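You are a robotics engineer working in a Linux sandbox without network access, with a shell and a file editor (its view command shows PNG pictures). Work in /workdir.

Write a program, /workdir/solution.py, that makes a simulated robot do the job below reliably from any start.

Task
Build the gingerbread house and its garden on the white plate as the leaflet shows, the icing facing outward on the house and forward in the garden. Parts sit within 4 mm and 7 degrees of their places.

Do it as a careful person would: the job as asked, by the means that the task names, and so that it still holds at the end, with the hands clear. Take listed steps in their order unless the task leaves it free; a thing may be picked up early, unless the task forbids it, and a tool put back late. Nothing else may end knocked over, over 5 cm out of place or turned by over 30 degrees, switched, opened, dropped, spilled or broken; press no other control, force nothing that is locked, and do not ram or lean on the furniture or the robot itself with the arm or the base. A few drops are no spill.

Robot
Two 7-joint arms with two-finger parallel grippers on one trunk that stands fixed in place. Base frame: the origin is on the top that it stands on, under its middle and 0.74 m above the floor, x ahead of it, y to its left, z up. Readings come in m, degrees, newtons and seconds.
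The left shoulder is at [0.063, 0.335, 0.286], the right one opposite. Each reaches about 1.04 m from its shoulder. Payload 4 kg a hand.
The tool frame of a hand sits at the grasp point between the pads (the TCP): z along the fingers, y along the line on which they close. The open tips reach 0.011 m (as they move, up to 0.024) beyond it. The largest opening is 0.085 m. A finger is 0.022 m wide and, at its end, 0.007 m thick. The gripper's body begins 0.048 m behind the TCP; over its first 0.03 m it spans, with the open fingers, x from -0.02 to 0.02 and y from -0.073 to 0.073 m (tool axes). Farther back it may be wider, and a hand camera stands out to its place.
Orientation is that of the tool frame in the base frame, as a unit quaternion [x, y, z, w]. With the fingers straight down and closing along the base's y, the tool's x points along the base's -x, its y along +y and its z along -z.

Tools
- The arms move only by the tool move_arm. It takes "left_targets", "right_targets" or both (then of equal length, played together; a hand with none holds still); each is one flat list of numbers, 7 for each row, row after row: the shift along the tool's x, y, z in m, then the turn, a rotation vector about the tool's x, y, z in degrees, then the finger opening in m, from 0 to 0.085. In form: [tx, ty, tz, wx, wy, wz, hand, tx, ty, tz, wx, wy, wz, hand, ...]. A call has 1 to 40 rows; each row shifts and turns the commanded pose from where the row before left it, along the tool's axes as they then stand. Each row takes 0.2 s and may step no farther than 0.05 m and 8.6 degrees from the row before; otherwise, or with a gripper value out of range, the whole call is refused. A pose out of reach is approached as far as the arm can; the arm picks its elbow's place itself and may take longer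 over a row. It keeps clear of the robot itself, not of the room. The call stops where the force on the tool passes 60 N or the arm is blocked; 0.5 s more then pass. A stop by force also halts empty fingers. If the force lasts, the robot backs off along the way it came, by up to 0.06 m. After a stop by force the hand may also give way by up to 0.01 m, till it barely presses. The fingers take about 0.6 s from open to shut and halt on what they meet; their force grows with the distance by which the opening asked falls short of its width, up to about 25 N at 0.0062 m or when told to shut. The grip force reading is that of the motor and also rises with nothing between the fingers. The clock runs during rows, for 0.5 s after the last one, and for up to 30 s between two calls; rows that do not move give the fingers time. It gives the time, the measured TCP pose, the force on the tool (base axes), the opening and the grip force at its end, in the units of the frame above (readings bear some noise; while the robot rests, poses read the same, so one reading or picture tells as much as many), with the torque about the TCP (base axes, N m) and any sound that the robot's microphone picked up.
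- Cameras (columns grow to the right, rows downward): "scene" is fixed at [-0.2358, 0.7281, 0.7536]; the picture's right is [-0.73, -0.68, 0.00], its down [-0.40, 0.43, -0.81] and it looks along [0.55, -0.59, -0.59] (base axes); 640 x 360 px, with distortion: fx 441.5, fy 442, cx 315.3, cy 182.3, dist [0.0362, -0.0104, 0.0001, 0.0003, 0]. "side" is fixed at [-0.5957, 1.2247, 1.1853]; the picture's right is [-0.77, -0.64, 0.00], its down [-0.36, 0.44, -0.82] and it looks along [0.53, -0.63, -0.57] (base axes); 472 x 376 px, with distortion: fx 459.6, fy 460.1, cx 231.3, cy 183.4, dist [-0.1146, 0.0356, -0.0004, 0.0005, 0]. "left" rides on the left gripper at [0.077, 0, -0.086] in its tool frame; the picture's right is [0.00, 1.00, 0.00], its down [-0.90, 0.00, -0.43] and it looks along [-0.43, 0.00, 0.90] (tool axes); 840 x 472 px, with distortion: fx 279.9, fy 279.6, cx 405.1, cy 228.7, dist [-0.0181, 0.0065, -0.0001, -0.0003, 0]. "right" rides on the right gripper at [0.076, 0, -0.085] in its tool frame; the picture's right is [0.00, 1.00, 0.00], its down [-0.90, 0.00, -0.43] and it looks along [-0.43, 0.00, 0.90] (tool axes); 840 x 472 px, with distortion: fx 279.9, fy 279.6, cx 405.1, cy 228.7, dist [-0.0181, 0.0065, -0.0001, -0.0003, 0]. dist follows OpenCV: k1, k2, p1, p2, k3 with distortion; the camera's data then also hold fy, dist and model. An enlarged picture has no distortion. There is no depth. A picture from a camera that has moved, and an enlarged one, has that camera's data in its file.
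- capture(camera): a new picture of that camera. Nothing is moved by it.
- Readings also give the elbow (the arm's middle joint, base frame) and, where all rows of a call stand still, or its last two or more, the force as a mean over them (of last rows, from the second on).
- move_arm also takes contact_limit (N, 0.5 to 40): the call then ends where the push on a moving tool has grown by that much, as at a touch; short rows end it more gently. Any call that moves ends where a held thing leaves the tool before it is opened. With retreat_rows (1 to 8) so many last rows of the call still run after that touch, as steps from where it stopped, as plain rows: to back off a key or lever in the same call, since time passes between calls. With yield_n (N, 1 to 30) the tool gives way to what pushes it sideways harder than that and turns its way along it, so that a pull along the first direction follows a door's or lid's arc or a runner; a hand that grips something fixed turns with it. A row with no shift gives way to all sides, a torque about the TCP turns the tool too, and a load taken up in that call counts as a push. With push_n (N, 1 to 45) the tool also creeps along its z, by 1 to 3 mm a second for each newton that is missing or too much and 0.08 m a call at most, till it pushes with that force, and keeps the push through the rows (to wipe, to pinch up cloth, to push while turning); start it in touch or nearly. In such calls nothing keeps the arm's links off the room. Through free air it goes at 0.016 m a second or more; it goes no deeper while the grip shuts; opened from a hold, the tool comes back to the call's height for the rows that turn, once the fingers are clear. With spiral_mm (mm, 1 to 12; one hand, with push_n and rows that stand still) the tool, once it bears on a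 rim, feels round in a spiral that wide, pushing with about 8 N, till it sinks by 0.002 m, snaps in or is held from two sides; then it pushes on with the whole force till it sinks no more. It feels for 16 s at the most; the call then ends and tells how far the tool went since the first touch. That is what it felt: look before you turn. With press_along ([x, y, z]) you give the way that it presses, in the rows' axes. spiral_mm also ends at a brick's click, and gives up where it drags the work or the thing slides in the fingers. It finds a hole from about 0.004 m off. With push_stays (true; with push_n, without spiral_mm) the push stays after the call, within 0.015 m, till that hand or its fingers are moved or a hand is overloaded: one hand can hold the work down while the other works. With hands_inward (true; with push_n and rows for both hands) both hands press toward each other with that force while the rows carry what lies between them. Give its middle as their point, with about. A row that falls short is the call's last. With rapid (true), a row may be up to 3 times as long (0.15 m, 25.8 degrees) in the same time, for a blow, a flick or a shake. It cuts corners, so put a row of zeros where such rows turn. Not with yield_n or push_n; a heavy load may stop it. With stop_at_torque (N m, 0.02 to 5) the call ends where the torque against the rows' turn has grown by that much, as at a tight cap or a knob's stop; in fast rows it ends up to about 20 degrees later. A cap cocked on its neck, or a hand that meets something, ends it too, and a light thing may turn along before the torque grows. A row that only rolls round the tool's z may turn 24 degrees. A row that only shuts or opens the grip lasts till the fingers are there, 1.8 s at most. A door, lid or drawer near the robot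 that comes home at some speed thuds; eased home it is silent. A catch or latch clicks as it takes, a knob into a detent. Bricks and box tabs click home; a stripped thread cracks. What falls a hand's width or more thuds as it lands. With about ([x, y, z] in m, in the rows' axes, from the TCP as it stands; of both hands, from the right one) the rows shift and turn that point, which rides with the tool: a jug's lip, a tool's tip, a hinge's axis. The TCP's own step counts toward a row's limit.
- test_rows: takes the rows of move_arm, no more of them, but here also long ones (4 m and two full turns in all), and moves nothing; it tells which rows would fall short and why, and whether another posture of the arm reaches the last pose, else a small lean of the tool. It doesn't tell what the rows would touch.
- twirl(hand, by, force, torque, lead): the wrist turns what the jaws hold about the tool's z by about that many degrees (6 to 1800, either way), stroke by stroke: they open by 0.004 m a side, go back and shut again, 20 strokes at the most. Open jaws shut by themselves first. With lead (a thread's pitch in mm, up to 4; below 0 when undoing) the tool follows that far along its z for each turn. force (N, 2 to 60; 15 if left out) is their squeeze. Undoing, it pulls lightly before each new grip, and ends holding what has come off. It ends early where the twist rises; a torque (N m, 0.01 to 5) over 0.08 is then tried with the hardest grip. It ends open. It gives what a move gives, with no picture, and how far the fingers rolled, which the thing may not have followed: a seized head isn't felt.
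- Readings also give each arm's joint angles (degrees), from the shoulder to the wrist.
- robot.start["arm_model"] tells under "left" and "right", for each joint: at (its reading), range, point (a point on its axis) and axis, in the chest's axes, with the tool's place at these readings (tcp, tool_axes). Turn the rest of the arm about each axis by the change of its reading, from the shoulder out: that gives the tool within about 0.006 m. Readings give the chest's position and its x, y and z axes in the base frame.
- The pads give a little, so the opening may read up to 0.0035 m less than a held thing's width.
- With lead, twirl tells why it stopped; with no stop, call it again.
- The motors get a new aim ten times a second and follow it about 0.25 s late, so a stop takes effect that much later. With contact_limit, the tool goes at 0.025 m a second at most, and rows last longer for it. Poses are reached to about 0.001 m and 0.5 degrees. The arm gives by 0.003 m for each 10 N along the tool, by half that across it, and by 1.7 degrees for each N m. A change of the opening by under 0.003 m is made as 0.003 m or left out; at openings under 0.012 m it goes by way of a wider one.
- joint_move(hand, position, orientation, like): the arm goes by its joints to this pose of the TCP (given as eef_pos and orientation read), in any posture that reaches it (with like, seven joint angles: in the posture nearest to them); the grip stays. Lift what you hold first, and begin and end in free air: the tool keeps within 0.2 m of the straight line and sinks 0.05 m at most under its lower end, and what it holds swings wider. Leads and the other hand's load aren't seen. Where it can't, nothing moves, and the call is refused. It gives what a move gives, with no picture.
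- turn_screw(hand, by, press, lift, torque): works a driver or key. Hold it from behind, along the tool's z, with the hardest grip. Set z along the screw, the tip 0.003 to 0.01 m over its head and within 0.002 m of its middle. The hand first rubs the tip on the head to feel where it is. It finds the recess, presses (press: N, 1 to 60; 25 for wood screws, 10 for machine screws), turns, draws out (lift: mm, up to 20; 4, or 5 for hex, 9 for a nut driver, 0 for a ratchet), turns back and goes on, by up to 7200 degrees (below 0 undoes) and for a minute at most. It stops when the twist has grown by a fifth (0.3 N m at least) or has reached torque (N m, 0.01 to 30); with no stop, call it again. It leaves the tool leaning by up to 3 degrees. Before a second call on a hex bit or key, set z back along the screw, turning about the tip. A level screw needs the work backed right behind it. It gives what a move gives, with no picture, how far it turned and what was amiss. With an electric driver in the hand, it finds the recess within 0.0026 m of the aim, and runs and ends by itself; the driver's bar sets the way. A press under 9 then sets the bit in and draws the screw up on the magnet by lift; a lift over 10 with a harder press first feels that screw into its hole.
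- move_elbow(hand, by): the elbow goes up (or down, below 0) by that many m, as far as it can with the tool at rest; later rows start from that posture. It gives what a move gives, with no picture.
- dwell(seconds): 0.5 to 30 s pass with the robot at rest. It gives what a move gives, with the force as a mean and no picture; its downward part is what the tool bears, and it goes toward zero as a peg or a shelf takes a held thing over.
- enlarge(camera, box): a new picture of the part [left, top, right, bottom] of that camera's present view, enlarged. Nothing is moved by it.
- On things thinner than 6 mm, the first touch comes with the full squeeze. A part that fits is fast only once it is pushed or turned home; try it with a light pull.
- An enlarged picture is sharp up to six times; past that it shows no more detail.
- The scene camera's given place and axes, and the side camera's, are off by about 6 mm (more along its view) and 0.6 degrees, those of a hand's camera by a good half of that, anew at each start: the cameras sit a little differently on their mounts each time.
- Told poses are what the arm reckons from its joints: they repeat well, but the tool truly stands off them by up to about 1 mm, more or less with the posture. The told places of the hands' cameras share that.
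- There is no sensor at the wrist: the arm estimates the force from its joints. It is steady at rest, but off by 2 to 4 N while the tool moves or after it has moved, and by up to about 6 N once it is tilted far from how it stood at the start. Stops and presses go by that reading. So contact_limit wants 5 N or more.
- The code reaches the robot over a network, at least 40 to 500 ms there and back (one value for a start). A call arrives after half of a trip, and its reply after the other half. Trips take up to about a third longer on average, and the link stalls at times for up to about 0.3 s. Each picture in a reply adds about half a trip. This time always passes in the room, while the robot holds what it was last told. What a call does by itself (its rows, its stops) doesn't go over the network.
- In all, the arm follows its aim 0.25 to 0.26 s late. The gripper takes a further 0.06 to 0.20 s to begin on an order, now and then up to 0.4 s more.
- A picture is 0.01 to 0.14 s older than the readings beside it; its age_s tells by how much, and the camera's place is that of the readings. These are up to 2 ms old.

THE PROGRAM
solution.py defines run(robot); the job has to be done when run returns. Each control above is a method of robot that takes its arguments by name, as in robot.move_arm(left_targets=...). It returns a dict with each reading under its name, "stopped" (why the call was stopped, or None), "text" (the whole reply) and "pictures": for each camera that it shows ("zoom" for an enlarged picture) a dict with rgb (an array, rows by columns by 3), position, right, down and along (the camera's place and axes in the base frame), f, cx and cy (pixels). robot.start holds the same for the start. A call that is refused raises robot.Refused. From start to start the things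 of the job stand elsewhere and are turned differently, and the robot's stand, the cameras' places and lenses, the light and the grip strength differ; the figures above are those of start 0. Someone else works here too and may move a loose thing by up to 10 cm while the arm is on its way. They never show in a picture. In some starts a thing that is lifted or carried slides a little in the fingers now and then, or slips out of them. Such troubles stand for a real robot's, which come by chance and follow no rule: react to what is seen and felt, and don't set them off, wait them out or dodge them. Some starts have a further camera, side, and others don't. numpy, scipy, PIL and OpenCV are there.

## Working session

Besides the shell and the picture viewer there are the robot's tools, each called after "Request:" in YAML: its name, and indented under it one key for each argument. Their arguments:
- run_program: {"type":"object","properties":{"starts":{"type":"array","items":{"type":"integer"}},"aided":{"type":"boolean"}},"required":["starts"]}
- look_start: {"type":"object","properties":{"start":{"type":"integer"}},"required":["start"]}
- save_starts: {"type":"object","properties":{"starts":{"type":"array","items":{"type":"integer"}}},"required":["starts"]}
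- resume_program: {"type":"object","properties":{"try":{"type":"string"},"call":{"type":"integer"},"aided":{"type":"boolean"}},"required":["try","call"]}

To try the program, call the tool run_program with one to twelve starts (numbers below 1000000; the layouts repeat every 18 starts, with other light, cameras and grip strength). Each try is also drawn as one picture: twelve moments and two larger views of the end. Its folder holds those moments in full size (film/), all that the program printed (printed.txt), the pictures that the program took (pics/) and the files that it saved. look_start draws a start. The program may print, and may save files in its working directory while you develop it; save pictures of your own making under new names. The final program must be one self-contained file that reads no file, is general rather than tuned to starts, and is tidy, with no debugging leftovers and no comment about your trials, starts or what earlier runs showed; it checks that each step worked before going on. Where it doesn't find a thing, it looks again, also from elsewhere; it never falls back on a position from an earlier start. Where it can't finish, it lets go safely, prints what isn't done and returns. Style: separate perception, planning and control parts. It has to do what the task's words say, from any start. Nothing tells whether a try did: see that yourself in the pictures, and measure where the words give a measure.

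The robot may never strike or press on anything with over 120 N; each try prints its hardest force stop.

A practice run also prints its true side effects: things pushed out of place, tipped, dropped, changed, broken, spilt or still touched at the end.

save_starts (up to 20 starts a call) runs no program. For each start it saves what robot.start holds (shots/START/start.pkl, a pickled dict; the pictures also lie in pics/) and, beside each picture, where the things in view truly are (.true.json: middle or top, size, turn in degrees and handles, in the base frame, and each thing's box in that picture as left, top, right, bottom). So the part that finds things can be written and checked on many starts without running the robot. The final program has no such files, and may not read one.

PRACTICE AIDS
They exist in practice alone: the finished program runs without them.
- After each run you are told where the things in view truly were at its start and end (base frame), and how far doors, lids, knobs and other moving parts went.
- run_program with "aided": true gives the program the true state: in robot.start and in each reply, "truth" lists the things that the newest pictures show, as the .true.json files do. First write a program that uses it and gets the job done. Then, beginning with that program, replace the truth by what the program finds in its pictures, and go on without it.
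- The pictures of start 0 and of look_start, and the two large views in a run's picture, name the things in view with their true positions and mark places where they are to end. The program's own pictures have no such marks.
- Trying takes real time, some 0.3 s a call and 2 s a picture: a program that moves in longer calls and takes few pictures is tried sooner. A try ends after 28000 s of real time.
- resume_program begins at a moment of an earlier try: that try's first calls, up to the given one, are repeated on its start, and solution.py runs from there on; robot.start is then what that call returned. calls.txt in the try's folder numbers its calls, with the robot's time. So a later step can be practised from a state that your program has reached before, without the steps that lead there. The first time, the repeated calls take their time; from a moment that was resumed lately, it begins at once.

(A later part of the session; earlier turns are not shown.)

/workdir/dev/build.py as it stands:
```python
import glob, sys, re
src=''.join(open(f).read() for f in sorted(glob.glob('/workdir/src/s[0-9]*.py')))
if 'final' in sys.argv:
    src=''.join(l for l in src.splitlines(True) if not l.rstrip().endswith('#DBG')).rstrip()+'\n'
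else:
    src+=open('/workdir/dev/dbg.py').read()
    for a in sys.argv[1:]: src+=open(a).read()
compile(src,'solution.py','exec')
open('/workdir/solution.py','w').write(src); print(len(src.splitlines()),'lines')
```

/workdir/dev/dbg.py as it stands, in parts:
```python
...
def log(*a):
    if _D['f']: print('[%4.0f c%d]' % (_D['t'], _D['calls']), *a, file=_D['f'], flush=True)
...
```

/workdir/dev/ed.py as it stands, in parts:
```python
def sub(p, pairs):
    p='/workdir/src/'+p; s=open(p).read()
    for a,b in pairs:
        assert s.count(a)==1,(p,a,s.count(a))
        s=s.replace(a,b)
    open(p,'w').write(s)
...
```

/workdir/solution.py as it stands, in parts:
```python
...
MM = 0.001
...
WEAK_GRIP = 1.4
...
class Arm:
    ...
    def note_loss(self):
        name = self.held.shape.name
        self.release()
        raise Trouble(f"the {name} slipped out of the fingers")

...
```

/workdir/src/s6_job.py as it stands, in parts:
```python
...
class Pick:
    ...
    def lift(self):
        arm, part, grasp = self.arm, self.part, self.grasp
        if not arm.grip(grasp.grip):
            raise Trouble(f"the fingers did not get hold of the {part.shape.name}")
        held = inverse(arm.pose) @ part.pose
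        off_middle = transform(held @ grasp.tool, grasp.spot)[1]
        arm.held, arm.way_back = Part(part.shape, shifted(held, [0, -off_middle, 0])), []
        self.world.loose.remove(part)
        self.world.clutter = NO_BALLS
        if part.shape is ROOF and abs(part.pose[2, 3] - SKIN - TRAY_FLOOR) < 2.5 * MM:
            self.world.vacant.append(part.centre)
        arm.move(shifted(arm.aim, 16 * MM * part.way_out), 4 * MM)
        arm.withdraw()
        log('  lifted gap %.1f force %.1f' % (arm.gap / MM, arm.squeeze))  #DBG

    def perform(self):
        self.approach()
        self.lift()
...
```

View /workdir/v/a.png

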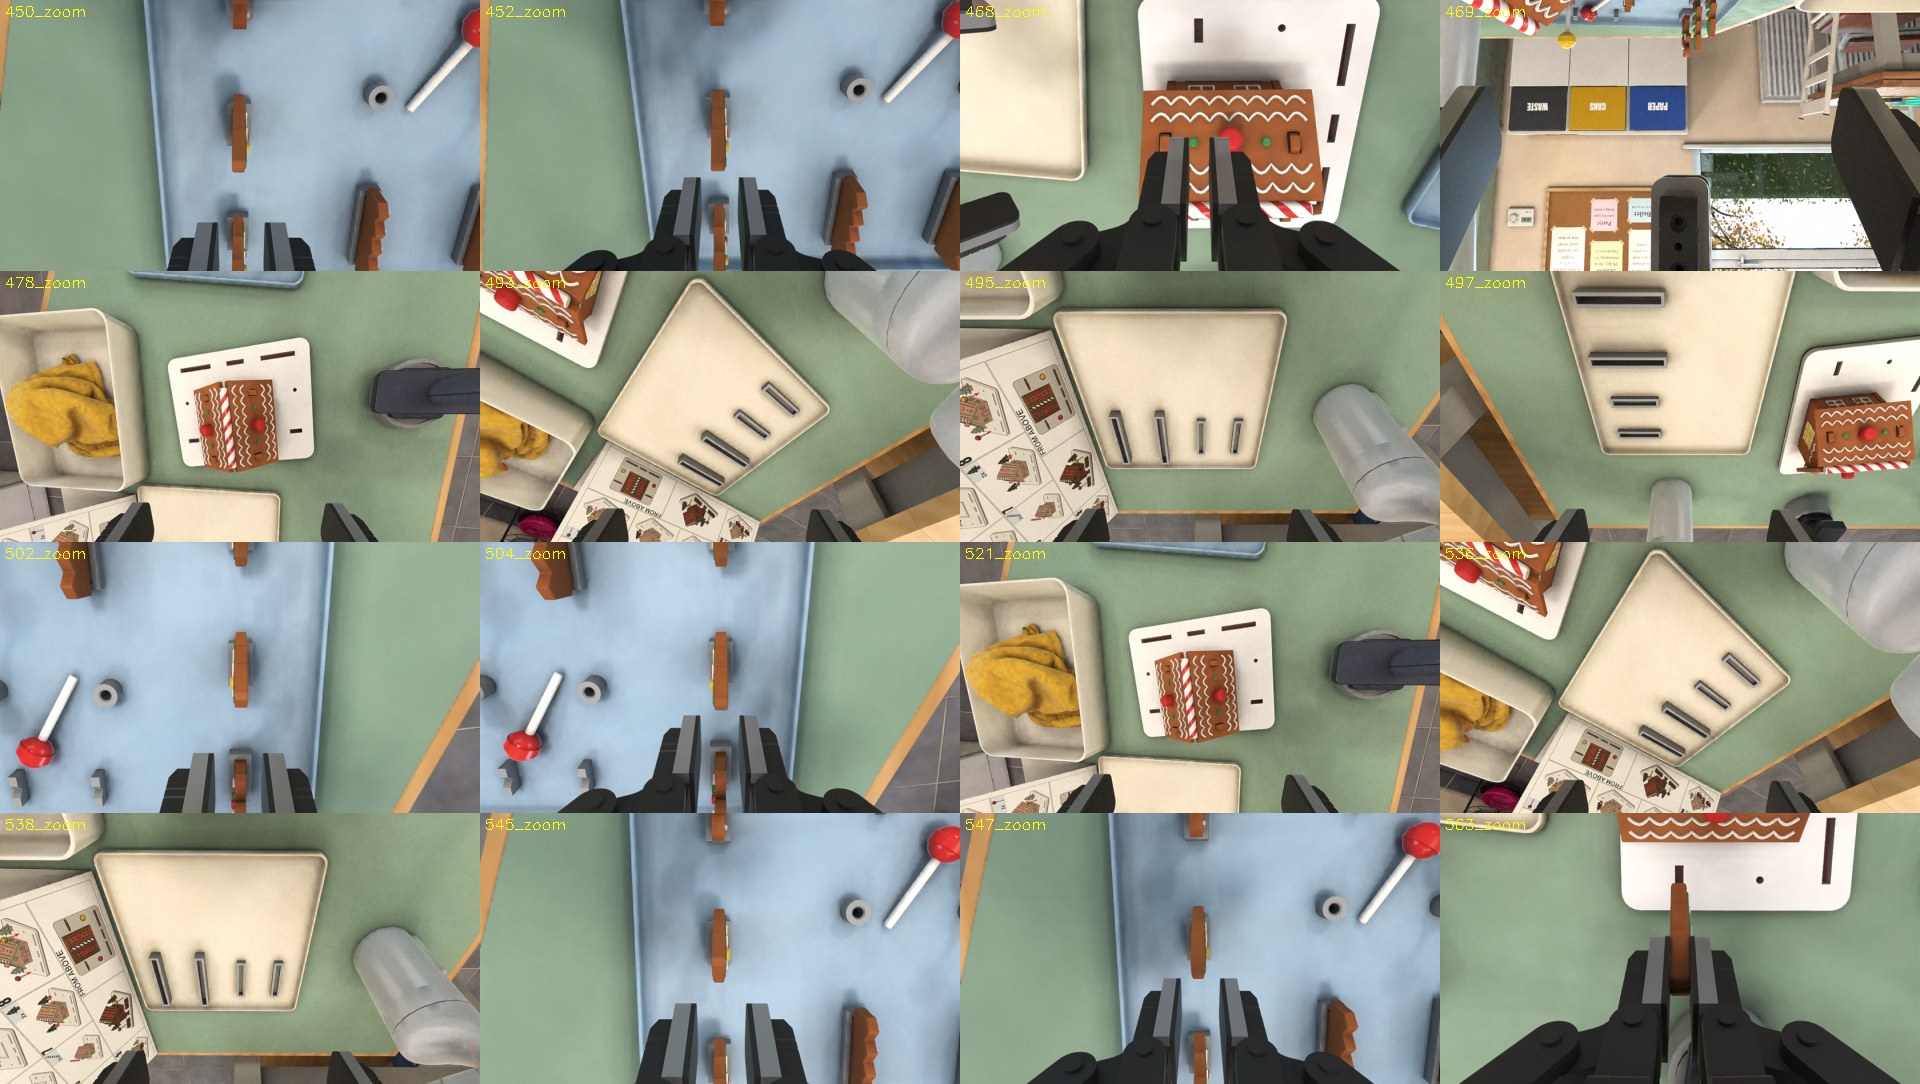

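```bash
cd /workdir/runs/036_start147/pics; python3 /workdir/dev/mont.py 2 900 452_zoom.png 504_zoom.png 547_zoom.png 594_zoom.png 485_zoom.png 528_zoom.png; grep -n "Grip\b\|_GRIP\|grasps\|Grasp(" /workdir/src/s2_kit.py /workdir/src/s4_planning.py
```

```text
/workdir/src/s4_planning.py:265:class Grip:
/workdir/src/s4_planning.py:272:FACE_GRIP = Grip(6.9 * MM, 6.1 * MM)
/workdir/src/s4_planning.py:273:KNOB_GRIP = Grip(17.0 * MM, 15.8 * MM)
/workdir/src/s4_planning.py:274:HEAD_GRIP = Grip(20.8 * MM, 19.5 * MM)
/workdir/src/s4_planning.py:275:BALL_GRIP = Grip(23.5 * MM, 20.0 * MM)
/workdir/src/s4_planning.py:276:STICK_GRIP = Grip(6.2 * MM, 5.5 * MM, firm=1.4)
/workdir/src/s4_planning.py:277:CANDY_GRIP = Grip(10.6 * MM, 9.4 * MM)
/workdir/src/s4_planning.py:287:    grip: Grip
/workdir/src/s4_planning.py:296:        yield Grasp(tool, spot, grip, cost)
/workdir/src/s4_planning.py:304:def grasps_of(part):
/workdir/src/s4_planning.py:305:    """The grasps that suit a part's shape and come more or less from above."""
/workdir/src/s4_planning.py:306:    shape, grasps = part.shape, []
/workdir/src/s4_planning.py:309:            grasps += pinches(shift(x * MM, 0, z * MM), tilt, FACE_GRIP, 9 * MM, abs(x) / 12)
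/workdir/src/s4_planning.py:313:            grasps += pinches(shift(z=59.5 * MM) @ turn("z", 90), tilt, HEAD_GRIP, depth)
/workdir/src/s4_planning.py:317:            grasps += pinches(frame, tilt, KNOB_GRIP, low_corner_depth(6.5 * MM, tilt), abs(tilt) / 20)
/workdir/src/s4_planning.py:320:            grasps += pinches(turn("x", roll), tilt, CANDY_GRIP, low_corner_depth(3 * MM, tilt), abs(tilt) / 20)
/workdir/src/s4_planning.py:323:            grasps += pinches(shift(z=BALL_HEIGHT) @ turn("z", azimuth), tilt, BALL_GRIP, 6 * MM)
/workdir/src/s4_planning.py:328:            grasps += pinches(shift(z=BALL_HEIGHT) @ frame, 0, BALL_GRIP, 5 * MM, abs(skew) / 15, sideways)
/workdir/src/s4_planning.py:330:                grasps += pinches(shift(z=35 * MM) @ frame, 0, STICK_GRIP, 3 * MM, 3.0)
/workdir/src/s4_planning.py:331:    rises = part.pose[2, :3] @ np.array([grasp.tool[:3, :3] for grasp in grasps])
/workdir/src/s4_planning.py:333:    return [grasp for grasp, (_, y, z) in zip(grasps, rises) if z < -0.55 and abs(y) < steepest]
/workdir/src/s4_planning.py:356:def station_costs(arm, shape, tools, grasps, way_out, obstacles):
/workdir/src/s4_planning.py:361:    hand = hand_balls(grasps[0].grip.width + OPEN_BY)
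/workdir/src/s4_planning.py:363:    raised_parts = raised @ inverse(np.array([grasp.tool for grasp in grasps]))
/workdir/src/s4_planning.py:398:def transfers_by(arm, part, grasps, place, frame, obstacles):
/workdir/src/s4_planning.py:399:    """The better ways for one arm to bring a part to a place with some grasps of one kind."""
/workdir/src/s4_planning.py:400:    tools = part.pose @ np.array([grasp.tool for grasp in grasps])
/workdir/src/s4_planning.py:401:    picks, lifted = station_costs(arm, part.shape, tools, grasps, part.way_out, obstacles)
/workdir/src/s4_planning.py:402:    picks += [grasp.cost for grasp in grasps]
/workdir/src/s4_planning.py:408:    tools = np.array([frame @ shifted(goal, place.drop * place.way_out) @ grasps[i].tool for i, goal in pairs])
/workdir/src/s4_planning.py:410:    costs, arrived = station_costs(arm, part.shape, tools, [grasps[i] for i in chosen], way_out, obstacles)
/workdir/src/s4_planning.py:417:            yield Transfer(arm, part, grasps[chosen[k]], place, goal, costs[k] + 4 * unseen)
/workdir/src/s4_planning.py:426:    transfers, grasps = [], grasps_of(part)
/workdir/src/s4_planning.py:427:    for grasp, failed in itertools.product(grasps, world.failed):
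/workdir/src/s4_planning.py:430:    for arm, grip in itertools.product(world.arms, dict.fromkeys(grasp.grip for grasp in grasps)):
/workdir/src/s4_planning.py:432:        alike = [grasp for grasp in grasps if grasp.grip is grip]
```

View /workdir/v/a.png

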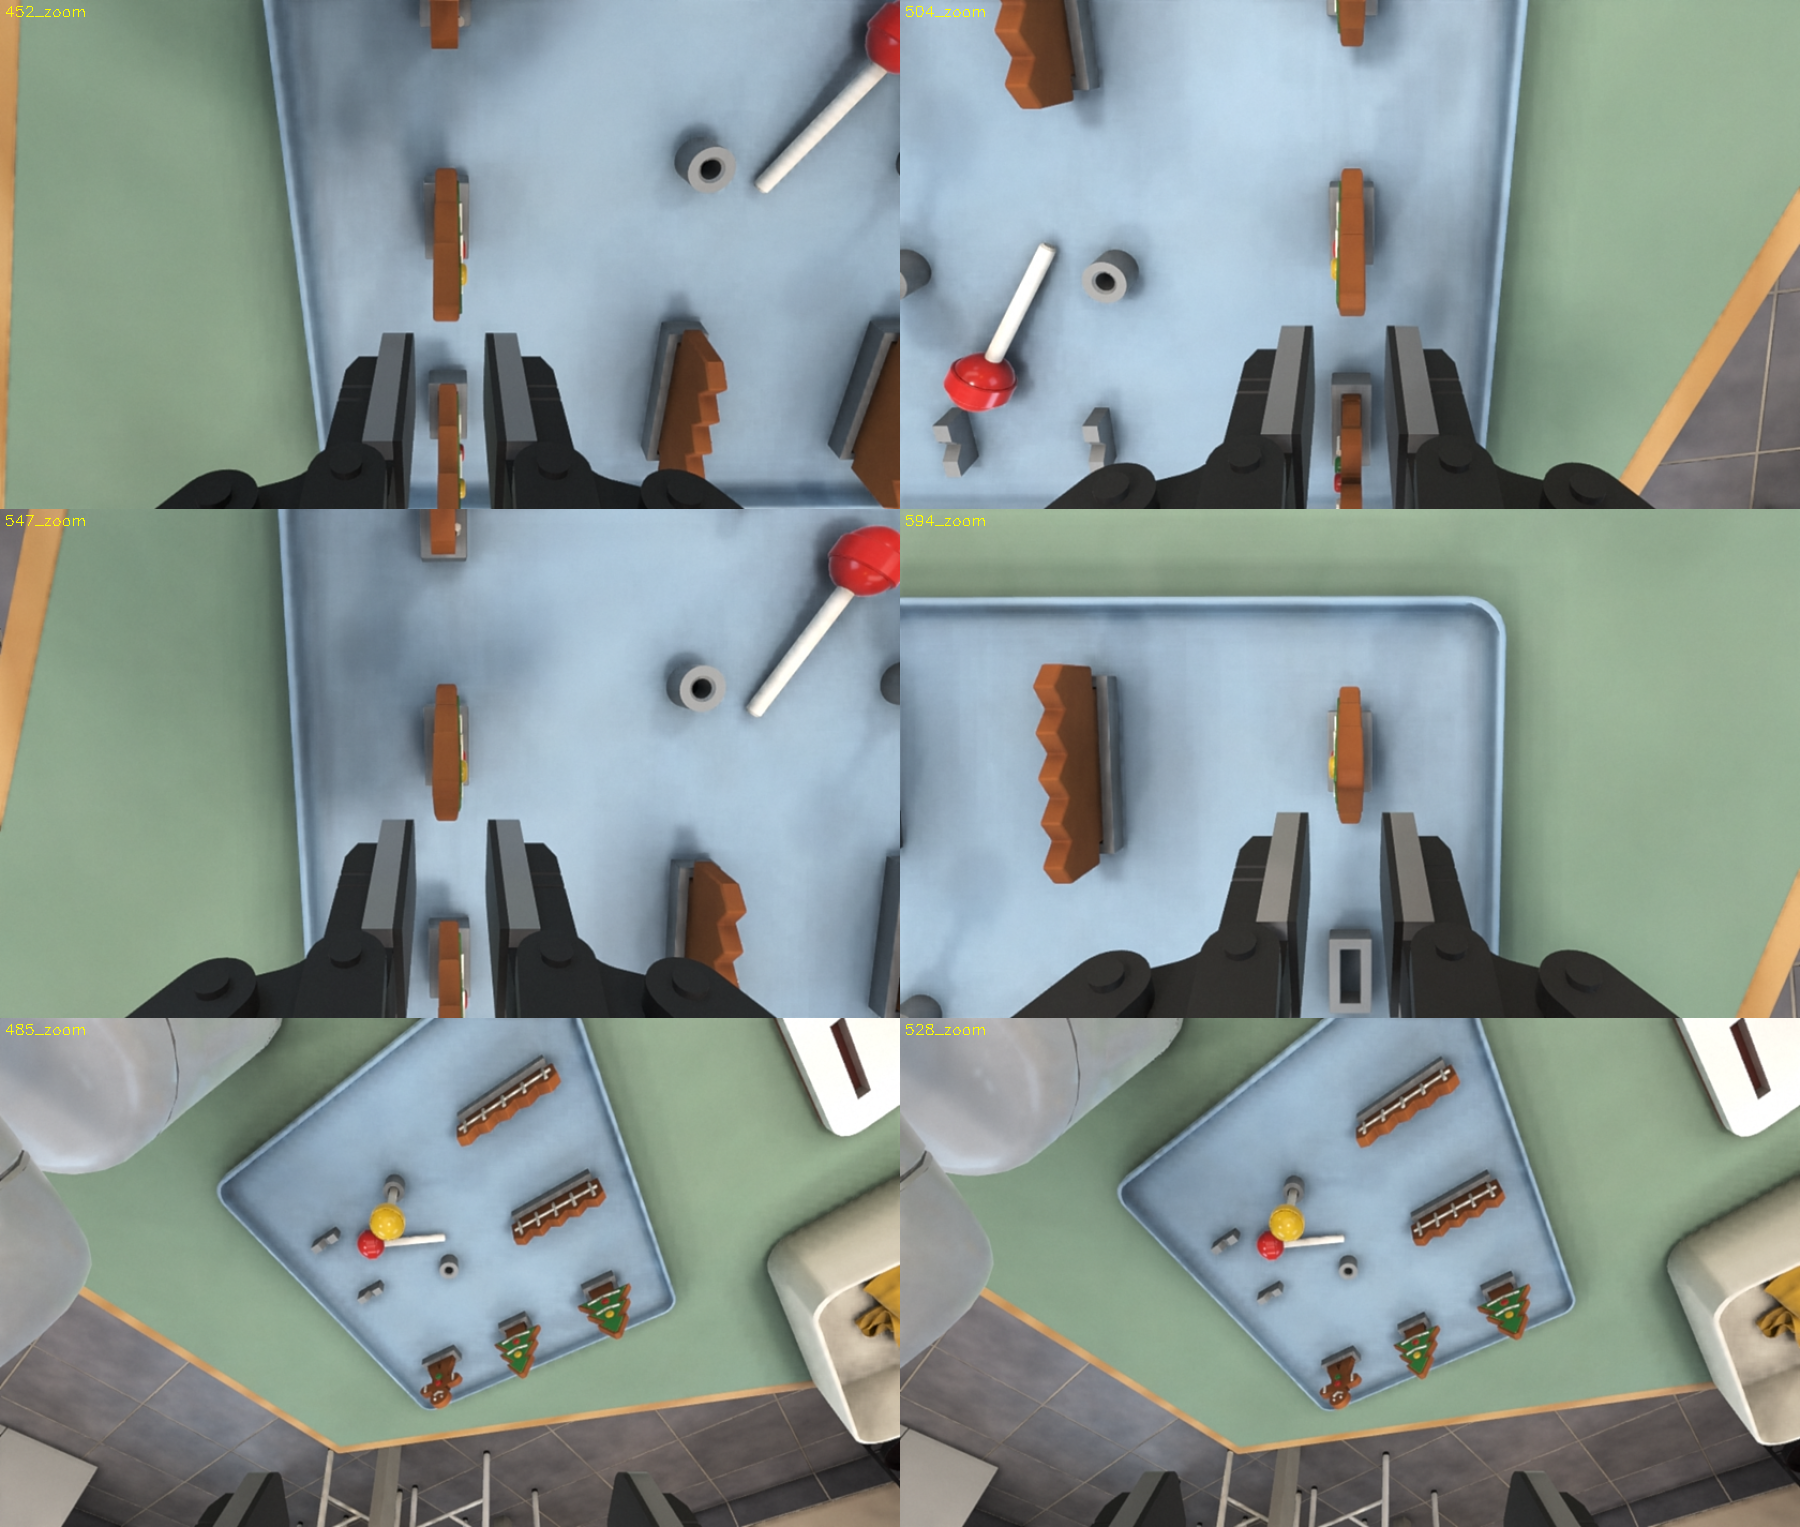

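```bash
cd /workdir; sed -n 255,470p src/s4_planning.py; grep -n "TREE" src/s2_kit.py; grep -l "slipped" runs/0{24,25,26,27,33,34,35,36}_*/printed.txt | while read f; do echo $f $(grep -c "Setback.*slipped" $f) $(grep "Setback.*slipped" $f | sort -u | tr '\n' ';'); done
```

```text
            if free(np.linspace(arm.joints, posture, 8)[3:-1]).all():
                yield posture
            else:
                blocked.append(posture)
    yield from blocked


# ---- Grasps ----

@dataclass(frozen=True)
class Grip:
    """The opening that the fingers read on a thing, the least that may be asked without harm, and a firm force."""
    width: float
    least: float
    firm: float = 2.9


FACE_GRIP = Grip(6.9 * MM, 6.1 * MM)
KNOB_GRIP = Grip(17.0 * MM, 15.8 * MM)
HEAD_GRIP = Grip(20.8 * MM, 19.5 * MM)
BALL_GRIP = Grip(23.5 * MM, 20.0 * MM)
STICK_GRIP = Grip(6.2 * MM, 5.5 * MM, firm=1.4)
CANDY_GRIP = Grip(10.6 * MM, 9.4 * MM)
FACE_SPOTS = {WINDOW_GABLE: [(0, 103)], DOOR_GABLE: [(0, 103)], TREE: [(0, 65)], MAN: [(0, 61)],
              WALL: [(0, 54), (-16, 54), (16, 54)], FENCE: [(0, 30), (-14.4, 30), (14.4, 30)]}


@dataclass(eq=False)
class Grasp:
    """The tool's pose in a part's frame, and the spot between the pads in the tool's frame."""
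    tool: np.ndarray
    spot: np.ndarray
    grip: Grip
    cost: float


def pinches(frame, tilt, grip, depth, cost=0.0, sideways=0.0):
    """Both ways to pinch a frame's origin along its y, coming down its z and tilted about that y."""
    for flip in (1, -1):
        spot = np.array([flip * sideways, 0.0, FINGER_TIP - depth])
        tool = frame @ turn("y", 180 + tilt) @ turn("z", 90 - 90 * flip) @ shift(*-spot)
        yield Grasp(tool, spot, grip, cost)


def low_corner_depth(reach, tilt):
    """How far past a spot the tips may go if their lowest corner is to reach so far below it."""
    return (reach - 11 * MM * abs(np.sin(np.radians(tilt)))) / np.cos(np.radians(tilt))


def grasps_of(part):
    """The grasps that suit a part's shape and come more or less from above."""
    shape, grasps = part.shape, []
    for x, z in FACE_SPOTS.get(shape, []):
        for tilt in span(-55, 55, 5):
            grasps += pinches(shift(x * MM, 0, z * MM), tilt, FACE_GRIP, 9 * MM, abs(x) / 12)
    if shape is MAN:
        for tilt in span(-30, 30, 7.5):
            depth = min(6.5 * MM, low_corner_depth(9 * MM, tilt))
            grasps += pinches(shift(z=59.5 * MM) @ turn("z", 90), tilt, HEAD_GRIP, depth)
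    if shape is ROOF:
        for azimuth, tilt in itertools.product(range(0, 180, 30), span(-40, 40, 10)):
            frame = shift(y=-SKIN - 9 * MM) @ turn("x", 90) @ turn("z", azimuth)
            grasps += pinches(frame, tilt, KNOB_GRIP, low_corner_depth(6.5 * MM, tilt), abs(tilt) / 20)
    if shape is CANDY:
        for roll, tilt in itertools.product(span(-45, 45, 15), span(-30, 30, 10)):
            grasps += pinches(turn("x", roll), tilt, CANDY_GRIP, low_corner_depth(3 * MM, tilt), abs(tilt) / 20)
    if shape in LOLLIPOPS and not part.lies:
        for azimuth, tilt in itertools.product(range(0, 360, 30), (0, 15, 25, 35)):
            grasps += pinches(shift(z=BALL_HEIGHT) @ turn("z", azimuth), tilt, BALL_GRIP, 6 * MM)
    elif shape in LOLLIPOPS:
        tilts = (35, 45, 55, 65, 82, 97, 112)
        for azimuth, tilt, skew in itertools.product(range(0, 360, 15), tilts, span(-30, 30, 15)):
            frame, sideways = turn("z", azimuth) @ turn("y", tilt) @ turn("z", skew), 4 * MM * (tilt < 60)
            grasps += pinches(shift(z=BALL_HEIGHT) @ frame, 0, BALL_GRIP, 5 * MM, abs(skew) / 15, sideways)
            if tilt > 80 and skew == 0:
                grasps += pinches(shift(z=35 * MM) @ frame, 0, STICK_GRIP, 3 * MM, 3.0)
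    rises = part.pose[2, :3] @ np.array([grasp.tool[:3, :3] for grasp in grasps])
    steepest = 0.4 if shape in LOLLIPOPS else 0.75
    return [grasp for grasp, (_, y, z) in zip(grasps, rises) if z < -0.55 and abs(y) < steepest]


def symmetries_of(shape):
    """The turns in a part's own frame that leave it looking the same."""
    if shape is ROOF:
        return [np.eye(4), turn("y", 180)]
    if shape is CANDY:
        return [turn("z", end) @ turn("x", roll) for end in (0, 180) for roll in span(-45, 45, 15)]
    if shape in LOLLIPOPS:
        return [turn("z", yaw) for yaw in range(0, 360, 15)]
    return [np.eye(4)]


# ---- Picking and placing ----

def aloft(tools, in_tool):
    """The tool poses raised until all that rides on the tool is above the work."""
    balls = move_balls(tools, in_tool)
    lowest = (balls[..., 2] - balls[..., 3]).min(-1)
    return shifted(tools, np.maximum(HEADROOM + 15 * MM - lowest, 0.0)[..., None] * UP)


def station_costs(arm, shape, tools, grasps, way_out, obstacles):
    """What it costs to take or leave a part with each of the tool poses, and the postures with the part aloft.

    The cost is infinite where it can't be done.
    """
    hand = hand_balls(grasps[0].grip.width + OPEN_BY)
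    backed, raised = tools @ shift(z=-BACK_OFF), shifted(tools, 30 * MM * way_out)
    raised_parts = raised @ inverse(np.array([grasp.tool for grasp in grasps]))
    bottoms = move_balls(raised_parts, shape.balls[::4])[..., 2].min(1)
    carried = shifted(raised, np.maximum(HEADROOM + 20 * MM - bottoms, 0.0)[:, None] * UP)
    stops = np.array([aloft(backed, hand), backed, tools, raised, aloft(carried, hand)])
    joints, margin = arm.kinematics.solve(stops.reshape(-1, 4, 4))
    joints, margin = joints.reshape(5, -1, 7), margin.reshape(5, -1).min(0)
    swing = np.degrees(np.abs(np.diff(joints, axis=0)).max((0, 2)))
    costs = np.full(len(tools), np.inf)
    able = np.flatnonzero((margin > 1) & (swing < 50))
    if len(able):
        stages = [joints[2], (joints[1] + 3 * joints[2]) / 4, joints[1], joints[3], joints[0], joints[4]]
        bodies = [arm.kinematics.body(stage[able], hand) for stage in stages]
        gap = np.min([obstacles.gap(body) for body in bodies], axis=0)
        bulk = np.min([obstacles.gap(body[:, body[0, :, 3] > 15 * MM]) for body in bodies], axis=0)
        links = np.min([obstacles.gap(body[:, body[0, :, 3] > 9 * MM]) for body in bodies], axis=0)
        unknown = -np.minimum(obstacles.height(bodies[0], 0.0), 0.0)
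        lean = angle_between(tools[able, :3, 2], -UP)
        cost = (lean / 25) ** 2 + 3 * ramp(gap, 6 * MM, MM) + 3 * ramp(links, 30 * MM, 3 * MM) + unknown / (15 * MM)
        cost += 4 * ramp(bulk, 10 * MM, 4 * MM) + 2 * ramp(margin[able], 10, 2)
        costs[able] = np.where((gap > MM) & (links > 4 * MM), cost, np.inf)
    return costs, joints[4]


@dataclass(eq=False)
class Transfer:
    """Which arm takes which part how to which place, and the part's pose there, in the place's frame."""
    arm: object
    part: Part
    grasp: Grasp
    place: Place
    goal: np.ndarray
    cost: float
    eyes_tried: list = field(default_factory=list)


def transfers_by(arm, part, grasps, place, frame, obstacles):
    """The better ways for one arm to bring a part to a place with some grasps of one kind."""
    tools = part.pose @ np.array([grasp.tool for grasp in grasps])
    picks, lifted = station_costs(arm, part.shape, tools, grasps, part.way_out, obstacles)
    picks += [grasp.cost for grasp in grasps]
    pairs = [(i, place.pose @ symmetry) for i in np.argsort(picks)[:40] if np.isfinite(picks[i])
             for symmetry in symmetries_of(part.shape)]
    if not pairs:
        return
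    chosen = [i for i, _ in pairs]
    tools = np.array([frame @ shifted(goal, place.drop * place.way_out) @ grasps[i].tool for i, goal in pairs])
    way_out = frame[:3, :3] @ place.way_out
    costs, arrived = station_costs(arm, part.shape, tools, [grasps[i] for i in chosen], way_out, obstacles)
    costs += picks[chosen] + np.degrees(np.abs(arrived - lifted[chosen]).max(1)) / 250
    for k in np.argsort(costs)[:8]:
        if np.isfinite(costs[k]):
            rise = (place.depth + 3 * MM) * UP
            eye, goal = transform(tools[k], arm.camera[:3, 3]) + rise, pairs[k][1]
            unseen = 1 - sight_share(Part(part.shape, shifted(frame @ goal, rise)), eye, obstacles.fine)
            yield Transfer(arm, part, grasps[chosen[k]], place, goal, costs[k] + 4 * unseen)


def cost_of(transfer):
    return transfer.cost if transfer else 100.0


def plan_transfer(world, part, place, on_plate=True):
    """The best way for either arm to bring a part to a place, or None. Grasps that have failed cost more."""
    transfers, grasps = [], grasps_of(part)
    for grasp, failed in itertools.product(grasps, world.failed):
        if failed.part.shape is part.shape and np.abs(failed.grasp.tool - grasp.tool).max() < 0.2:
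            grasp.cost += 1.5
    for arm, grip in itertools.product(world.arms, dict.fromkeys(grasp.grip for grasp in grasps)):
        frame, obstacles = world.plates[arm] if on_plate else np.eye(4), world.obstacles(arm, part, REST[None])
        alike = [grasp for grasp in grasps if grasp.grip is grip]
        transfers += transfers_by(arm, part, alike, place, frame, obstacles)
    return min(transfers, key=cost_of, default=None)


def plan_next(world, parts, places):
    """The easiest transfer of the best way to share out like parts among their places."""
    plans = {(part, place): plan_transfer(world, part, place) for part in parts for place in places}
    shares = [list(zip(some_parts, some_places)) for some_parts in itertools.permutations(parts)
              for some_places in itertools.permutations(places)]
    best = min(shares, key=lambda share: sum(cost_of(plans[pair]) for pair in share))
    return min((plans[pair] for pair in best), key=cost_of)


def plan_from_lying(world, part, place):
    """A transfer of a lying lollipop to its place or, if that is too awkward, to a vacant spot where it is not."""
    direct = plan_transfer(world, part, place)
    if cost_of(direct) < 11:
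        return direct
    lying = resting_poses(part.shape)[0]
    stages = [shift(*spot[:2]) @ turn("z", yaw) @ shift(x=-BALL_HEIGHT / 2) @ lying
              for spot in world.vacant for yaw in range(0, 360, 30)]
    costs = np.array([cost_of(plan_transfer(world, Part(part.shape, stage), place)) for stage in stages])
    log('staging', cost_of(direct), np.sort(costs)[:4])  #DBG
    for i in np.argsort(costs)[:6]:
        staging = plan_transfer(world, part, Place(part.shape, stages[i], UP, 0.0), on_plate=False)
        if staging and costs[i] + 3 < cost_of(direct):
            return staging
    return direct


192:TREE = biscuit("tree", [(10, 0), (10, 22), (24, 22), (11, 40), (19, 40), (7, 57), (13.5, 57), (0, 76)])
202:UPRIGHT_BISCUITS = (WINDOW_GABLE, DOOR_GABLE, WALL, TREE, MAN, FENCE)
255:    [slot(TREE, -96, 50, 0, (-5, 0)), slot(TREE, 96, 50, 0, (5, 0))],
runs/036_start147/printed.txt 2 Setback: the tree slipped out of the fingers;grep: runs/024_*/printed.txt: No such file or directory
grep: runs/025_*/printed.txt: No such file or directory
grep: runs/026_*/printed.txt: No such file or directory
grep: runs/027_*/printed.txt: No such file or directory
```

```bash
cd /workdir; grep -h "lifted gap" runs/03[345]_*/printed.txt | awk '{for(i=1;i<=NF;i++) if($i=="force") print $(i+1)}' | sort -n | awk '{a[NR]=$1} END{print NR; for(i=1;i<=25;i++) printf "%s ", a[i]; print ""; print a[int(NR/2)], a[NR]}'; grep -h -B12 "lifted gap" runs/034_start121/printed.txt | head -60; ls runs | wc -l; df -h /workdir | tail -1
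```

```text
0
                         
 
164
/dev/vda        252G   16G   66G  20% /
```

```bash
cd /workdir; ls runs/034_start121; head -c 600 runs/034_start121/printed.txt; cat dev/near.py | head -30
```

```text
calls.txt
film
film.png
k001_view.jpg
k001_view.pkl
k002_view.jpg
k002_view.pkl
k003_view.jpg
k003_view.pkl
k004_view.jpg
k004_view.pkl
k005_view.jpg
k005_view.pkl
k006_view.jpg
k006_view.pkl
k007_view.jpg
k007_view.pkl
k008_view.jpg
k008_view.pkl
k009_view.jpg
k009_view.pkl
k010_view.jpg
k010_view.pkl
k011_view.jpg
k011_view.pkl
k012_view.jpg
k012_view.pkl
k013_view.jpg
k013_view.pkl
k014_view.jpg
k014_view.pkl
k015_view.jpg
k015_view.pkl
k016_pick.jpg
k016_pick.pkl
k017_pick.jpg
k017_pick.pkl
k018_put.jpg
k018_put.pkl
k019_put.jpg
k019_put.pkl
k020_put.jpg
k020_put.pkl
k021_put.jpg
k021_put.pkl
k022_put.jpg
k022_put.pkl
k023_put.jpg
k023_put.pkl
k024_put.jpg
k024_put.pkl
k025_put.jpg
k025_put.pkl
k026_put.jpg
k026_put.pkl
k027_put.jpg
k027_put.pkl
k028_pick.jpg
k028_pick.pkl
k029_pick.jpg
k029_pick.pkl
k030_put.jpg
k030_put.pkl
k031_put.jpg
k031_put.pkl
k032_put.jpg
k032_put.pkl
k033_put.jpg
k033_put.pkl
k034_put.jpg
k034_put.pkl
k035_put.jpg
k035_put.pkl
k036_put.jpg
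k036_put.pkl
k037_put.jpg
k037_put.pkl
k038_put.jpg
k038_put.pkl
k039_put.jpg
k039_put.pkl
k040_pick.jpg
k040_pick.pkl
k041_pick.jpg
k041_pick.pkl
k042_put.jpg
k042_put.pkl
k043_put.jpg
k043_put.pkl
k044_put.jpg
k044_put.pkl
k045_put.jpg
k045_put.pkl
k046_put.jpg
k046_put.pkl
k047_put.jpg
k047_put.pkl
k048_put.jpg
k048_put.pkl
k049_put.jpg
k049_put.pkl
k050_put.jpg
k050_put.pkl
k051_put.jpg
k051_put.pkl
k052_put.jpg
k052_put.pkl
k053_put.jpg
k053_put.pkl
k054_put.jpg
k054_put.pkl
k055_put.jpg
k055_put.pkl
k056_pick.jpg
k056_pick.pkl
k057_pick.jpg
k057_pick.pkl
k058_put.jpg
k058_put.pkl
k059_put.jpg
k059_put.pkl
k060_put.jpg
k060_put.pkl
k061_put.jpg
k061_put.pkl
k062_put.jpg
k062_put.pkl
k063_put.jpg
k063_put.pkl
k064_put.jpg
k064_put.pkl
k065_put.jpg
k065_put.pkl
k066_put.jpg
k066_put.pkl
k067_put.jpg
k067_put.pkl
k068_put.jpg
k068_put.pkl
k069_put.jpg
k069_put.pkl
k070_put.jpg
k070_put.pkl
k071_put.jpg
k071_put.pkl
k072_put.jpg
k072_put.pkl
k073_put.jpg
k073_put.pkl
k074_put.jpg
k074_put.pkl
k075_put.jpg
k075_put.pkl
k076_put.jpg
k076_put.pkl
k077_put.jpg
k077_put.pkl
k078_put.jpg
k078_put.pkl
k079_put.jpg
k079_put.pkl
k080_put.jpg
k080_put.pkl
k081_put.jpg
k081_put.pkl
k082_put.jpg
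k082_put.pkl
k083_put.jpg
k083_put.pkl
k084_put.jpg
k084_put.pkl
k085_put.jpg
k085_put.pkl
k086_put.jpg
k086_put.pkl
k087_put.jpg
k087_put.pkl
k088_put.jpg
k088_put.pkl
k089_put.jpg
k089_put.pkl
k090_put.jpg
k090_put.pkl
k091_put.jpg
k091_put.pkl
k092_put.jpg
k092_put.pkl
k093_put.jpg
k093_put.pkl
k094_put.jpg
k094_put.pkl
k095_put.jpg
k095_put.pkl
k096_put.jpg
k096_put.pkl
k097_put.jpg
k097_put.pkl
k098_pick.jpg
k098_pick.pkl
k099_pick.jpg
k099_pick.pkl
k100_put.jpg
k100_put.pkl
k101_put.jpg
k101_put.pkl
k102_put.jpg
k102_put.pkl
k103_put.jpg
k103_put.pkl
k104_put.jpg
k104_put.pkl
k105_put.jpg
k105_put.pkl
k106_put.jpg
k106_put.pkl
k107_put.jpg
k107_put.pkl
k108_put.jpg
k108_put.pkl
k109_put.jpg
k109_put.pkl
k110_pick.jpg
k110_pick.pkl
k111_pick.jpg
k111_pick.pkl
k112_put.jpg
k112_put.pkl
k113_put.jpg
k113_put.pkl
k114_put.jpg
k114_put.pkl
k115_put.jpg
k115_put.pkl
k116_put.jpg
k116_put.pkl
k117_put.jpg
k117_put.pkl
k118_put.jpg
k118_put.pkl
k119_put.jpg
k119_put.pkl
k120_put.jpg
k120_put.pkl
k121_put.jpg
k121_put.pkl
k122_put.jpg
k122_put.pkl
k123_put.jpg
k123_put.pkl
k124_put.jpg
k124_put.pkl
k125_put.jpg
k125_put.pkl
k126_put.jpg
k126_put.pkl
k127_put.jpg
k127_put.pkl
k128_put.jpg
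k128_put.pkl
k129_put.jpg
k129_put.pkl
k130_pick.jpg
k130_pick.pkl
k131_pick.jpg
k131_pick.pkl
k132_put.jpg
k132_put.pkl
k133_put.jpg
k133_put.pkl
k134_put.jpg
k134_put.pkl
k135_put.jpg
k135_put.pkl
k136_put.jpg
k136_put.pkl
k137_put.jpg
k137_put.pkl
k138_put.jpg
k138_put.pkl
k139_put.jpg
k139_put.pkl
k140_put.jpg
k140_put.pkl
k141_put.jpg
k141_put.pkl
k142_pick.jpg
k142_pick.pkl
k143_pick.jpg
k143_pick.pkl
k144_put.jpg
k144_put.pkl
k145_put.jpg
k145_put.pkl
k146_put.jpg
k146_put.pkl
k147_put.jpg
k147_put.pkl
k148_put.jpg
k148_put.pkl
k149_put.jpg
k149_put.pkl
k150_put.jpg
k150_put.pkl
k151_put.jpg
k151_put.pkl
k152_put.jpg
k152_put.pkl
k153_put.jpg
k153_put.pkl
k154_pick.jpg
k154_pick.pkl
k155_pick.jpg
k155_pick.pkl
k156_put.jpg
k156_put.pkl
k157_put.jpg
k157_put.pkl
k158_put.jpg
k158_put.pkl
k159_put.jpg
k159_put.pkl
k160_put.jpg
k160_put.pkl
k161_put.jpg
k161_put.pkl
k162_put.jpg
k162_put.pkl
k163_put.jpg
k163_put.pkl
k164_put.jpg
k164_put.pkl
k165_put.jpg
k165_put.pkl
k166_pick.jpg
k166_pick.pkl
k167_pick.jpg
k167_pick.pkl
k168_put.jpg
k168_put.pkl
k169_put.jpg
k169_put.pkl
k170_put.jpg
k170_put.pkl
k171_put.jpg
k171_put.pkl
k172_put.jpg
k172_put.pkl
k173_put.jpg
k173_put.pkl
k174_put.jpg
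k174_put.pkl
k175_put.jpg
k175_put.pkl
k176_put.jpg
k176_put.pkl
k177_put.jpg
k177_put.pkl
k178_view.jpg
k178_view.pkl
k179_view.jpg
k179_view.pkl
k180_view.jpg
k180_view.pkl
k181_clutter.jpg
k181_clutter.pkl
k182_pick.jpg
k182_pick.pkl
k183_pick.jpg
k183_pick.pkl
k184_view.jpg
k184_view.pkl
k185_view.jpg
k185_view.pkl
k186_view.jpg
k186_view.pkl
k187_clutter.jpg
k187_clutter.pkl
k188_pick.jpg
k188_pick.pkl
k189_pick.jpg
k189_pick.pkl
k190_put.jpg
k190_put.pkl
k191_put.jpg
k191_put.pkl
k192_put.jpg
k192_put.pkl
k193_put.jpg
k193_put.pkl
k194_put.jpg
k194_put.pkl
k195_put.jpg
k195_put.pkl
k196_put.jpg
k196_put.pkl
k197_put.jpg
k197_put.pkl
k198_put.jpg
k198_put.pkl
k199_put.jpg
k199_put.pkl
k200_pick.jpg
k200_pick.pkl
k201_pick.jpg
k201_pick.pkl
k202_put.jpg
k202_put.pkl
k203_put.jpg
k203_put.pkl
k204_put.jpg
k204_put.pkl
k205_put.jpg
k205_put.pkl
k206_put.jpg
k206_put.pkl
k207_put.jpg
k207_put.pkl
k208_put.jpg
k208_put.pkl
k209_put.jpg
k209_put.pkl
k210_put.jpg
k210_put.pkl
k211_put.jpg
k211_put.pkl
k212_pick.jpg
k212_pick.pkl
k213_pick.jpg
k213_pick.pkl
k214_put.jpg
k214_put.pkl
k215_put.jpg
k215_put.pkl
k216_put.jpg
k216_put.pkl
k217_put.jpg
k217_put.pkl
k218_put.jpg
k218_put.pkl
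k219_put.jpg
k219_put.pkl
k220_put.jpg
k220_put.pkl
k221_put.jpg
k221_put.pkl
k222_put.jpg
k222_put.pkl
k223_put.jpg
k223_put.pkl
k224_pick.jpg
k224_pick.pkl
k225_pick.jpg
k225_pick.pkl
k226_put.jpg
k226_put.pkl
k227_put.jpg
k227_put.pkl
k228_put.jpg
k228_put.pkl
k229_put.jpg
k229_put.pkl
k230_put.jpg
k230_put.pkl
k231_put.jpg
k231_put.pkl
k232_put.jpg
k232_put.pkl
k233_put.jpg
k233_put.pkl
k234_put.jpg
k234_put.pkl
k235_put.jpg
k235_put.pkl
k236_view.jpg
k236_view.pkl
k237_view.jpg
k237_view.pkl
k238_view.jpg
k238_view.pkl
k239_view.jpg
k239_view.pkl
k240_inspect.jpg
k240_inspect.pkl
k241_inspect.jpg
k241_inspect.pkl
k242_inspect.jpg
k242_inspect.pkl
k243_inspect.jpg
k243_inspect.pkl
log.txt
pics
printed.txt
solution.py
state01_c88.pkl
state02_c135.pkl
state03_c186.pkl
state04_c290.pkl
state05_c336.pkl
state06_c399.pkl
state07_c439.pkl
state08_c482.pkl
state09_c525.pkl
state10_c572.pkl
state10_c603.pkl
state11_c662.pkl
state12_c712.pkl
state13_c753.pkl
state14_c797.pkl
The house and its garden are built.
import glob,re,sys,collections,numpy as np
tries=collections.defaultdict(list); grips=collections.defaultdict(list)
for f in sorted(sum((glob.glob('/workdir/runs/%s_*/log.txt'%p) for p in sys.argv[1:]),[])):
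    name=None; tag=f.split('/')[-2]; items=[]
    for l in open(f):
        m=re.search(r'== (.*) by',l)
        if m: items.append(dict(name=m.group(1),enter=0,grips=0,first=None))
        if 'enter rise' in l: items[-1]['enter']+=1
        m=re.search(r'grip (\S+) -> (\S+) (\S+) N',l)
        if m:
            items[-1]['grips']+=1; items[-1]['first']=items[-1]['first'] or float(m.group(1))
            if float(m.group(3))>6: print(tag,items[-1]['name'],l.strip())
        m=re.search(r'pick look q (\S+) n (\d+)',l)
        if m and float(m.group(1))<0.6: print(tag,items[-1]['name'],l.strip())
        m=re.search(r'part q (\S+)',l)
        if m and float(m.group(1))<0.5: print(tag,items[-1]['name'],l.strip()[:70])
        m=re.search(r'push (\S+)',l)
        if m and float(m.group(1))>8: print(tag,items[-1]['name'],l.strip()[:60])
        if re.search('TROUBLE|STOPPED|REOPEN|REFUSED|TEXT',l): print(tag,items[-1]['name'] if items else '',l.strip()[:150])
    for it in items:
        k=it['name']+(' (stick)' if 'lolli' in it['name'] and (it['first'] or 99)<10 else '')
        tries[k].append(it['enter']); grips[k].append(it['grips'])
for k in tries: print('%-24s'%k,'entry tries',dict(sorted(collections.Counter(tries[k]).items())),'grip cycles med %d max %d'%(np.median(grips[k]),max(grips[k])))
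```

```bash
cd /workdir; python3 - <<'E'
import glob,re,collections,numpy as np
d=collections.defaultdict(list)
for f in glob.glob('runs/03[345]_*/log.txt'):
    name=None; last=None
    for l in open(f):
        m=re.search(r'== (.*) by',l)
        if m: name=m.group(1)
        m=re.search(r'grip (\S+) -> (\S+) (\S+) N',l)
        if m: last=tuple(map(float,m.groups()))
        m=re.search(r'lifted gap (\S+) force (\S+)',l)
        if m: d[name+(' stick' if 'lolli' in name and last[0]<10 else '')].append((float(m.group(2)),float(m.group(1)),last[2],last[1]))
for k,v in d.items():
    v=np.array(sorted(v)); print('%-24s n %d lifted force'%(k,len(v)),v[:6,0],'med',np.median(v[:,0]),' at grip',v[:6,2], 'gap', v[:3,1])
E
```

```text
window gable             n 32 lifted force [1.6 2.1 2.1 2.1 2.1 2.2] med 3.0  at grip [2.5 2.  2.3 2.6 2.7 2.1] gap [6.6 6.8 6.8]
side wall                n 65 lifted force [1.7 1.8 1.8 2.1 2.2 2.2] med 3.1  at grip [2.6 2.3 2.7 2.7 2.7 3.1] gap [6.6 6.8 6.8]
door gable               n 33 lifted force [1.8 1.9 2.  2.  2.  2.1] med 3.1  at grip [2.1 2.6 2.3 2.4 2.8 2.8] gap [6.8 6.6 6.8]
roof                     n 64 lifted force [1.7 1.7 1.7 1.9 2.  2. ] med 2.8  at grip [2.1 2.4 2.1 1.8 1.8 2.1] gap [16.7 16.7 16.8]
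candy stick              n 31 lifted force [2.3 2.3 2.3 2.3 2.4 2.6] med 3.2  at grip [2.6 2.6 3.  2.1 2.  2.8] gap [10.8 10.8 10.8]
tree                     n 62 lifted force [1.6 1.7 1.7 1.9 1.9 2. ] med 3.1  at grip [2.4 2.4 2.5 2.3 2.4 2.5] gap [6.8 6.6 6.8]
yellow lollipop          n 32 lifted force [1.2 1.4 1.5 1.6 1.7 1.7] med 2.1500000000000004  at grip [1.6 2.  1.9 1.6 2.  2.1] gap [23.2 23.5 23.3]
red lollipop stick       n 9 lifted force [1.2 1.7 1.7 1.9 2.  2.2] med 2.0  at grip [1.8 2.  2.  2.1 3.2 2.3] gap [6.  5.5 5.9]
red lollipop             n 47 lifted force [0.7 0.8 0.9 1.  1.  1.1] med 2.1  at grip [1.6 1.4 1.4 1.6 1.8 1.5] gap [24.4 23.2 24.1]
fence                    n 66 lifted force [1.6 1.8 1.8 1.9 2.  2. ] med 2.9  at grip [2.3 2.3 2.6 2.4 2.9 2.4] gap [6.6 6.8 6.9]
gingerbread man          n 31 lifted force [1.4 1.4 1.5 1.6 1.6 1.8] med 2.2  at grip [1.8 1.8 2.1 2.5 2.6 1.9] gap [20.8 20.9 20.8]
```

```bash
cd /workdir; python3 - <<'E'
import glob,re,collections,numpy as np
d=collections.defaultdict(list); empty=[]
for f in glob.glob('runs/03[345]_*/log.txt'):
    name=None
    for l in open(f):
        m=re.search(r'== (.*) by',l)
        if m: name=m.group(1)
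        m=re.search(r' g (\S+)/(\S+)',l)
        if m: d[name].append(float(m.group(2)))
        m=re.search(r'grip (\S+) -> (\S+) (\S+) N',l)
        if m: empty.append(float(m.group(3)))
for k,v in d.items():
    v=np.sort(v); print('%-24s n %d'%(k,len(v)),v[:10],'med',np.median(v))
print(sorted(collections.Counter(empty).items())[:20])
E
```

```text
window gable             n 244 [1.6 1.7 1.7 1.8 1.8 1.8 1.8 1.8 1.9 1.9] med 3.25
side wall                n 379 [1.4 1.4 1.5 1.6 1.7 1.7 1.8 1.8 1.8 1.8] med 3.0
door gable               n 277 [1.8 1.8 1.8 1.8 1.9 1.9 1.9 1.9 1.9 1.9] med 3.1
roof                     n 332 [1.3 1.4 1.4 1.4 1.5 1.5 1.5 1.6 1.6 1.6] med 2.8
candy stick              n 124 [1.6 1.8 1.9 1.9 2.  2.  2.  2.1 2.2 2.2] med 3.25
tree                     n 337 [1.4 1.4 1.6 1.6 1.6 1.6 1.7 1.8 1.8 1.8] med 3.0
yellow lollipop          n 160 [0.8 0.9 1.2 1.3 1.3 1.3 1.4 1.4 1.4 1.4] med 2.1500000000000004
red lollipop             n 158 [0.5 0.6 0.7 0.7 0.8 0.9 0.9 0.9 0.9 1. ] med 2.1500000000000004
fence                    n 364 [1.5 1.6 1.6 1.7 1.7 1.7 1.7 1.8 1.8 1.8] med 2.9
gingerbread man          n 167 [0.8 1.3 1.3 1.4 1.5 1.6 1.6 1.6 1.6 1.6] med 2.3
[(0.0, 457), (0.1, 501), (0.2, 99), (0.3, 55), (0.4, 61), (0.5, 49), (0.6, 50), (0.7, 64), (0.8, 51), (0.9, 59), (1.0, 47), (1.1, 51), (1.2, 54), (1.3, 56), (1.4, 40), (1.5, 50), (1.6, 46), (1.7, 43), (1.8, 63), (1.9, 69)]
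```

```bash
cd /workdir/dev; python3 - <<'E'
from ed import *
sub('s6_job.py',[("""        log('  lifted gap %.1f force %.1f' % (arm.gap / MM, arm.squeeze))  #DBG
""","""        log('  lifted gap %.1f force %.1f' % (arm.gap / MM, arm.squeeze))  #DBG
        if arm.squeeze < WEAK_GRIP / 4:
            arm.note_loss()
""")])
E
cd /workdir; cp -r src src_037; python3 dev/build.py final; python3 -c "import solution; print('ok')"; wc -l solution.py; awk 'length>120' solution.py | wc -l; grep -nE "DBG|log\(|keep\(|open\(|pickle|truth" solution.py
```

```text
2093 lines
ok
2093 solution.py
0
478:    red, green, blue = np.moveaxis(np.log(np.maximum(smooth - 0.6 * np.percentile(smooth, 0.3), 0) + 6), 2, 0)
486:        "tone": np.log(cv2.GaussianBlur(rgb, (0, 0), 1.5) + 10),
668:    above = cv2.GaussianBlur(np.log(np.nan_to_num(above, nan=np.nanmedian(above)) + 20), (0, 0), 0.8)
```

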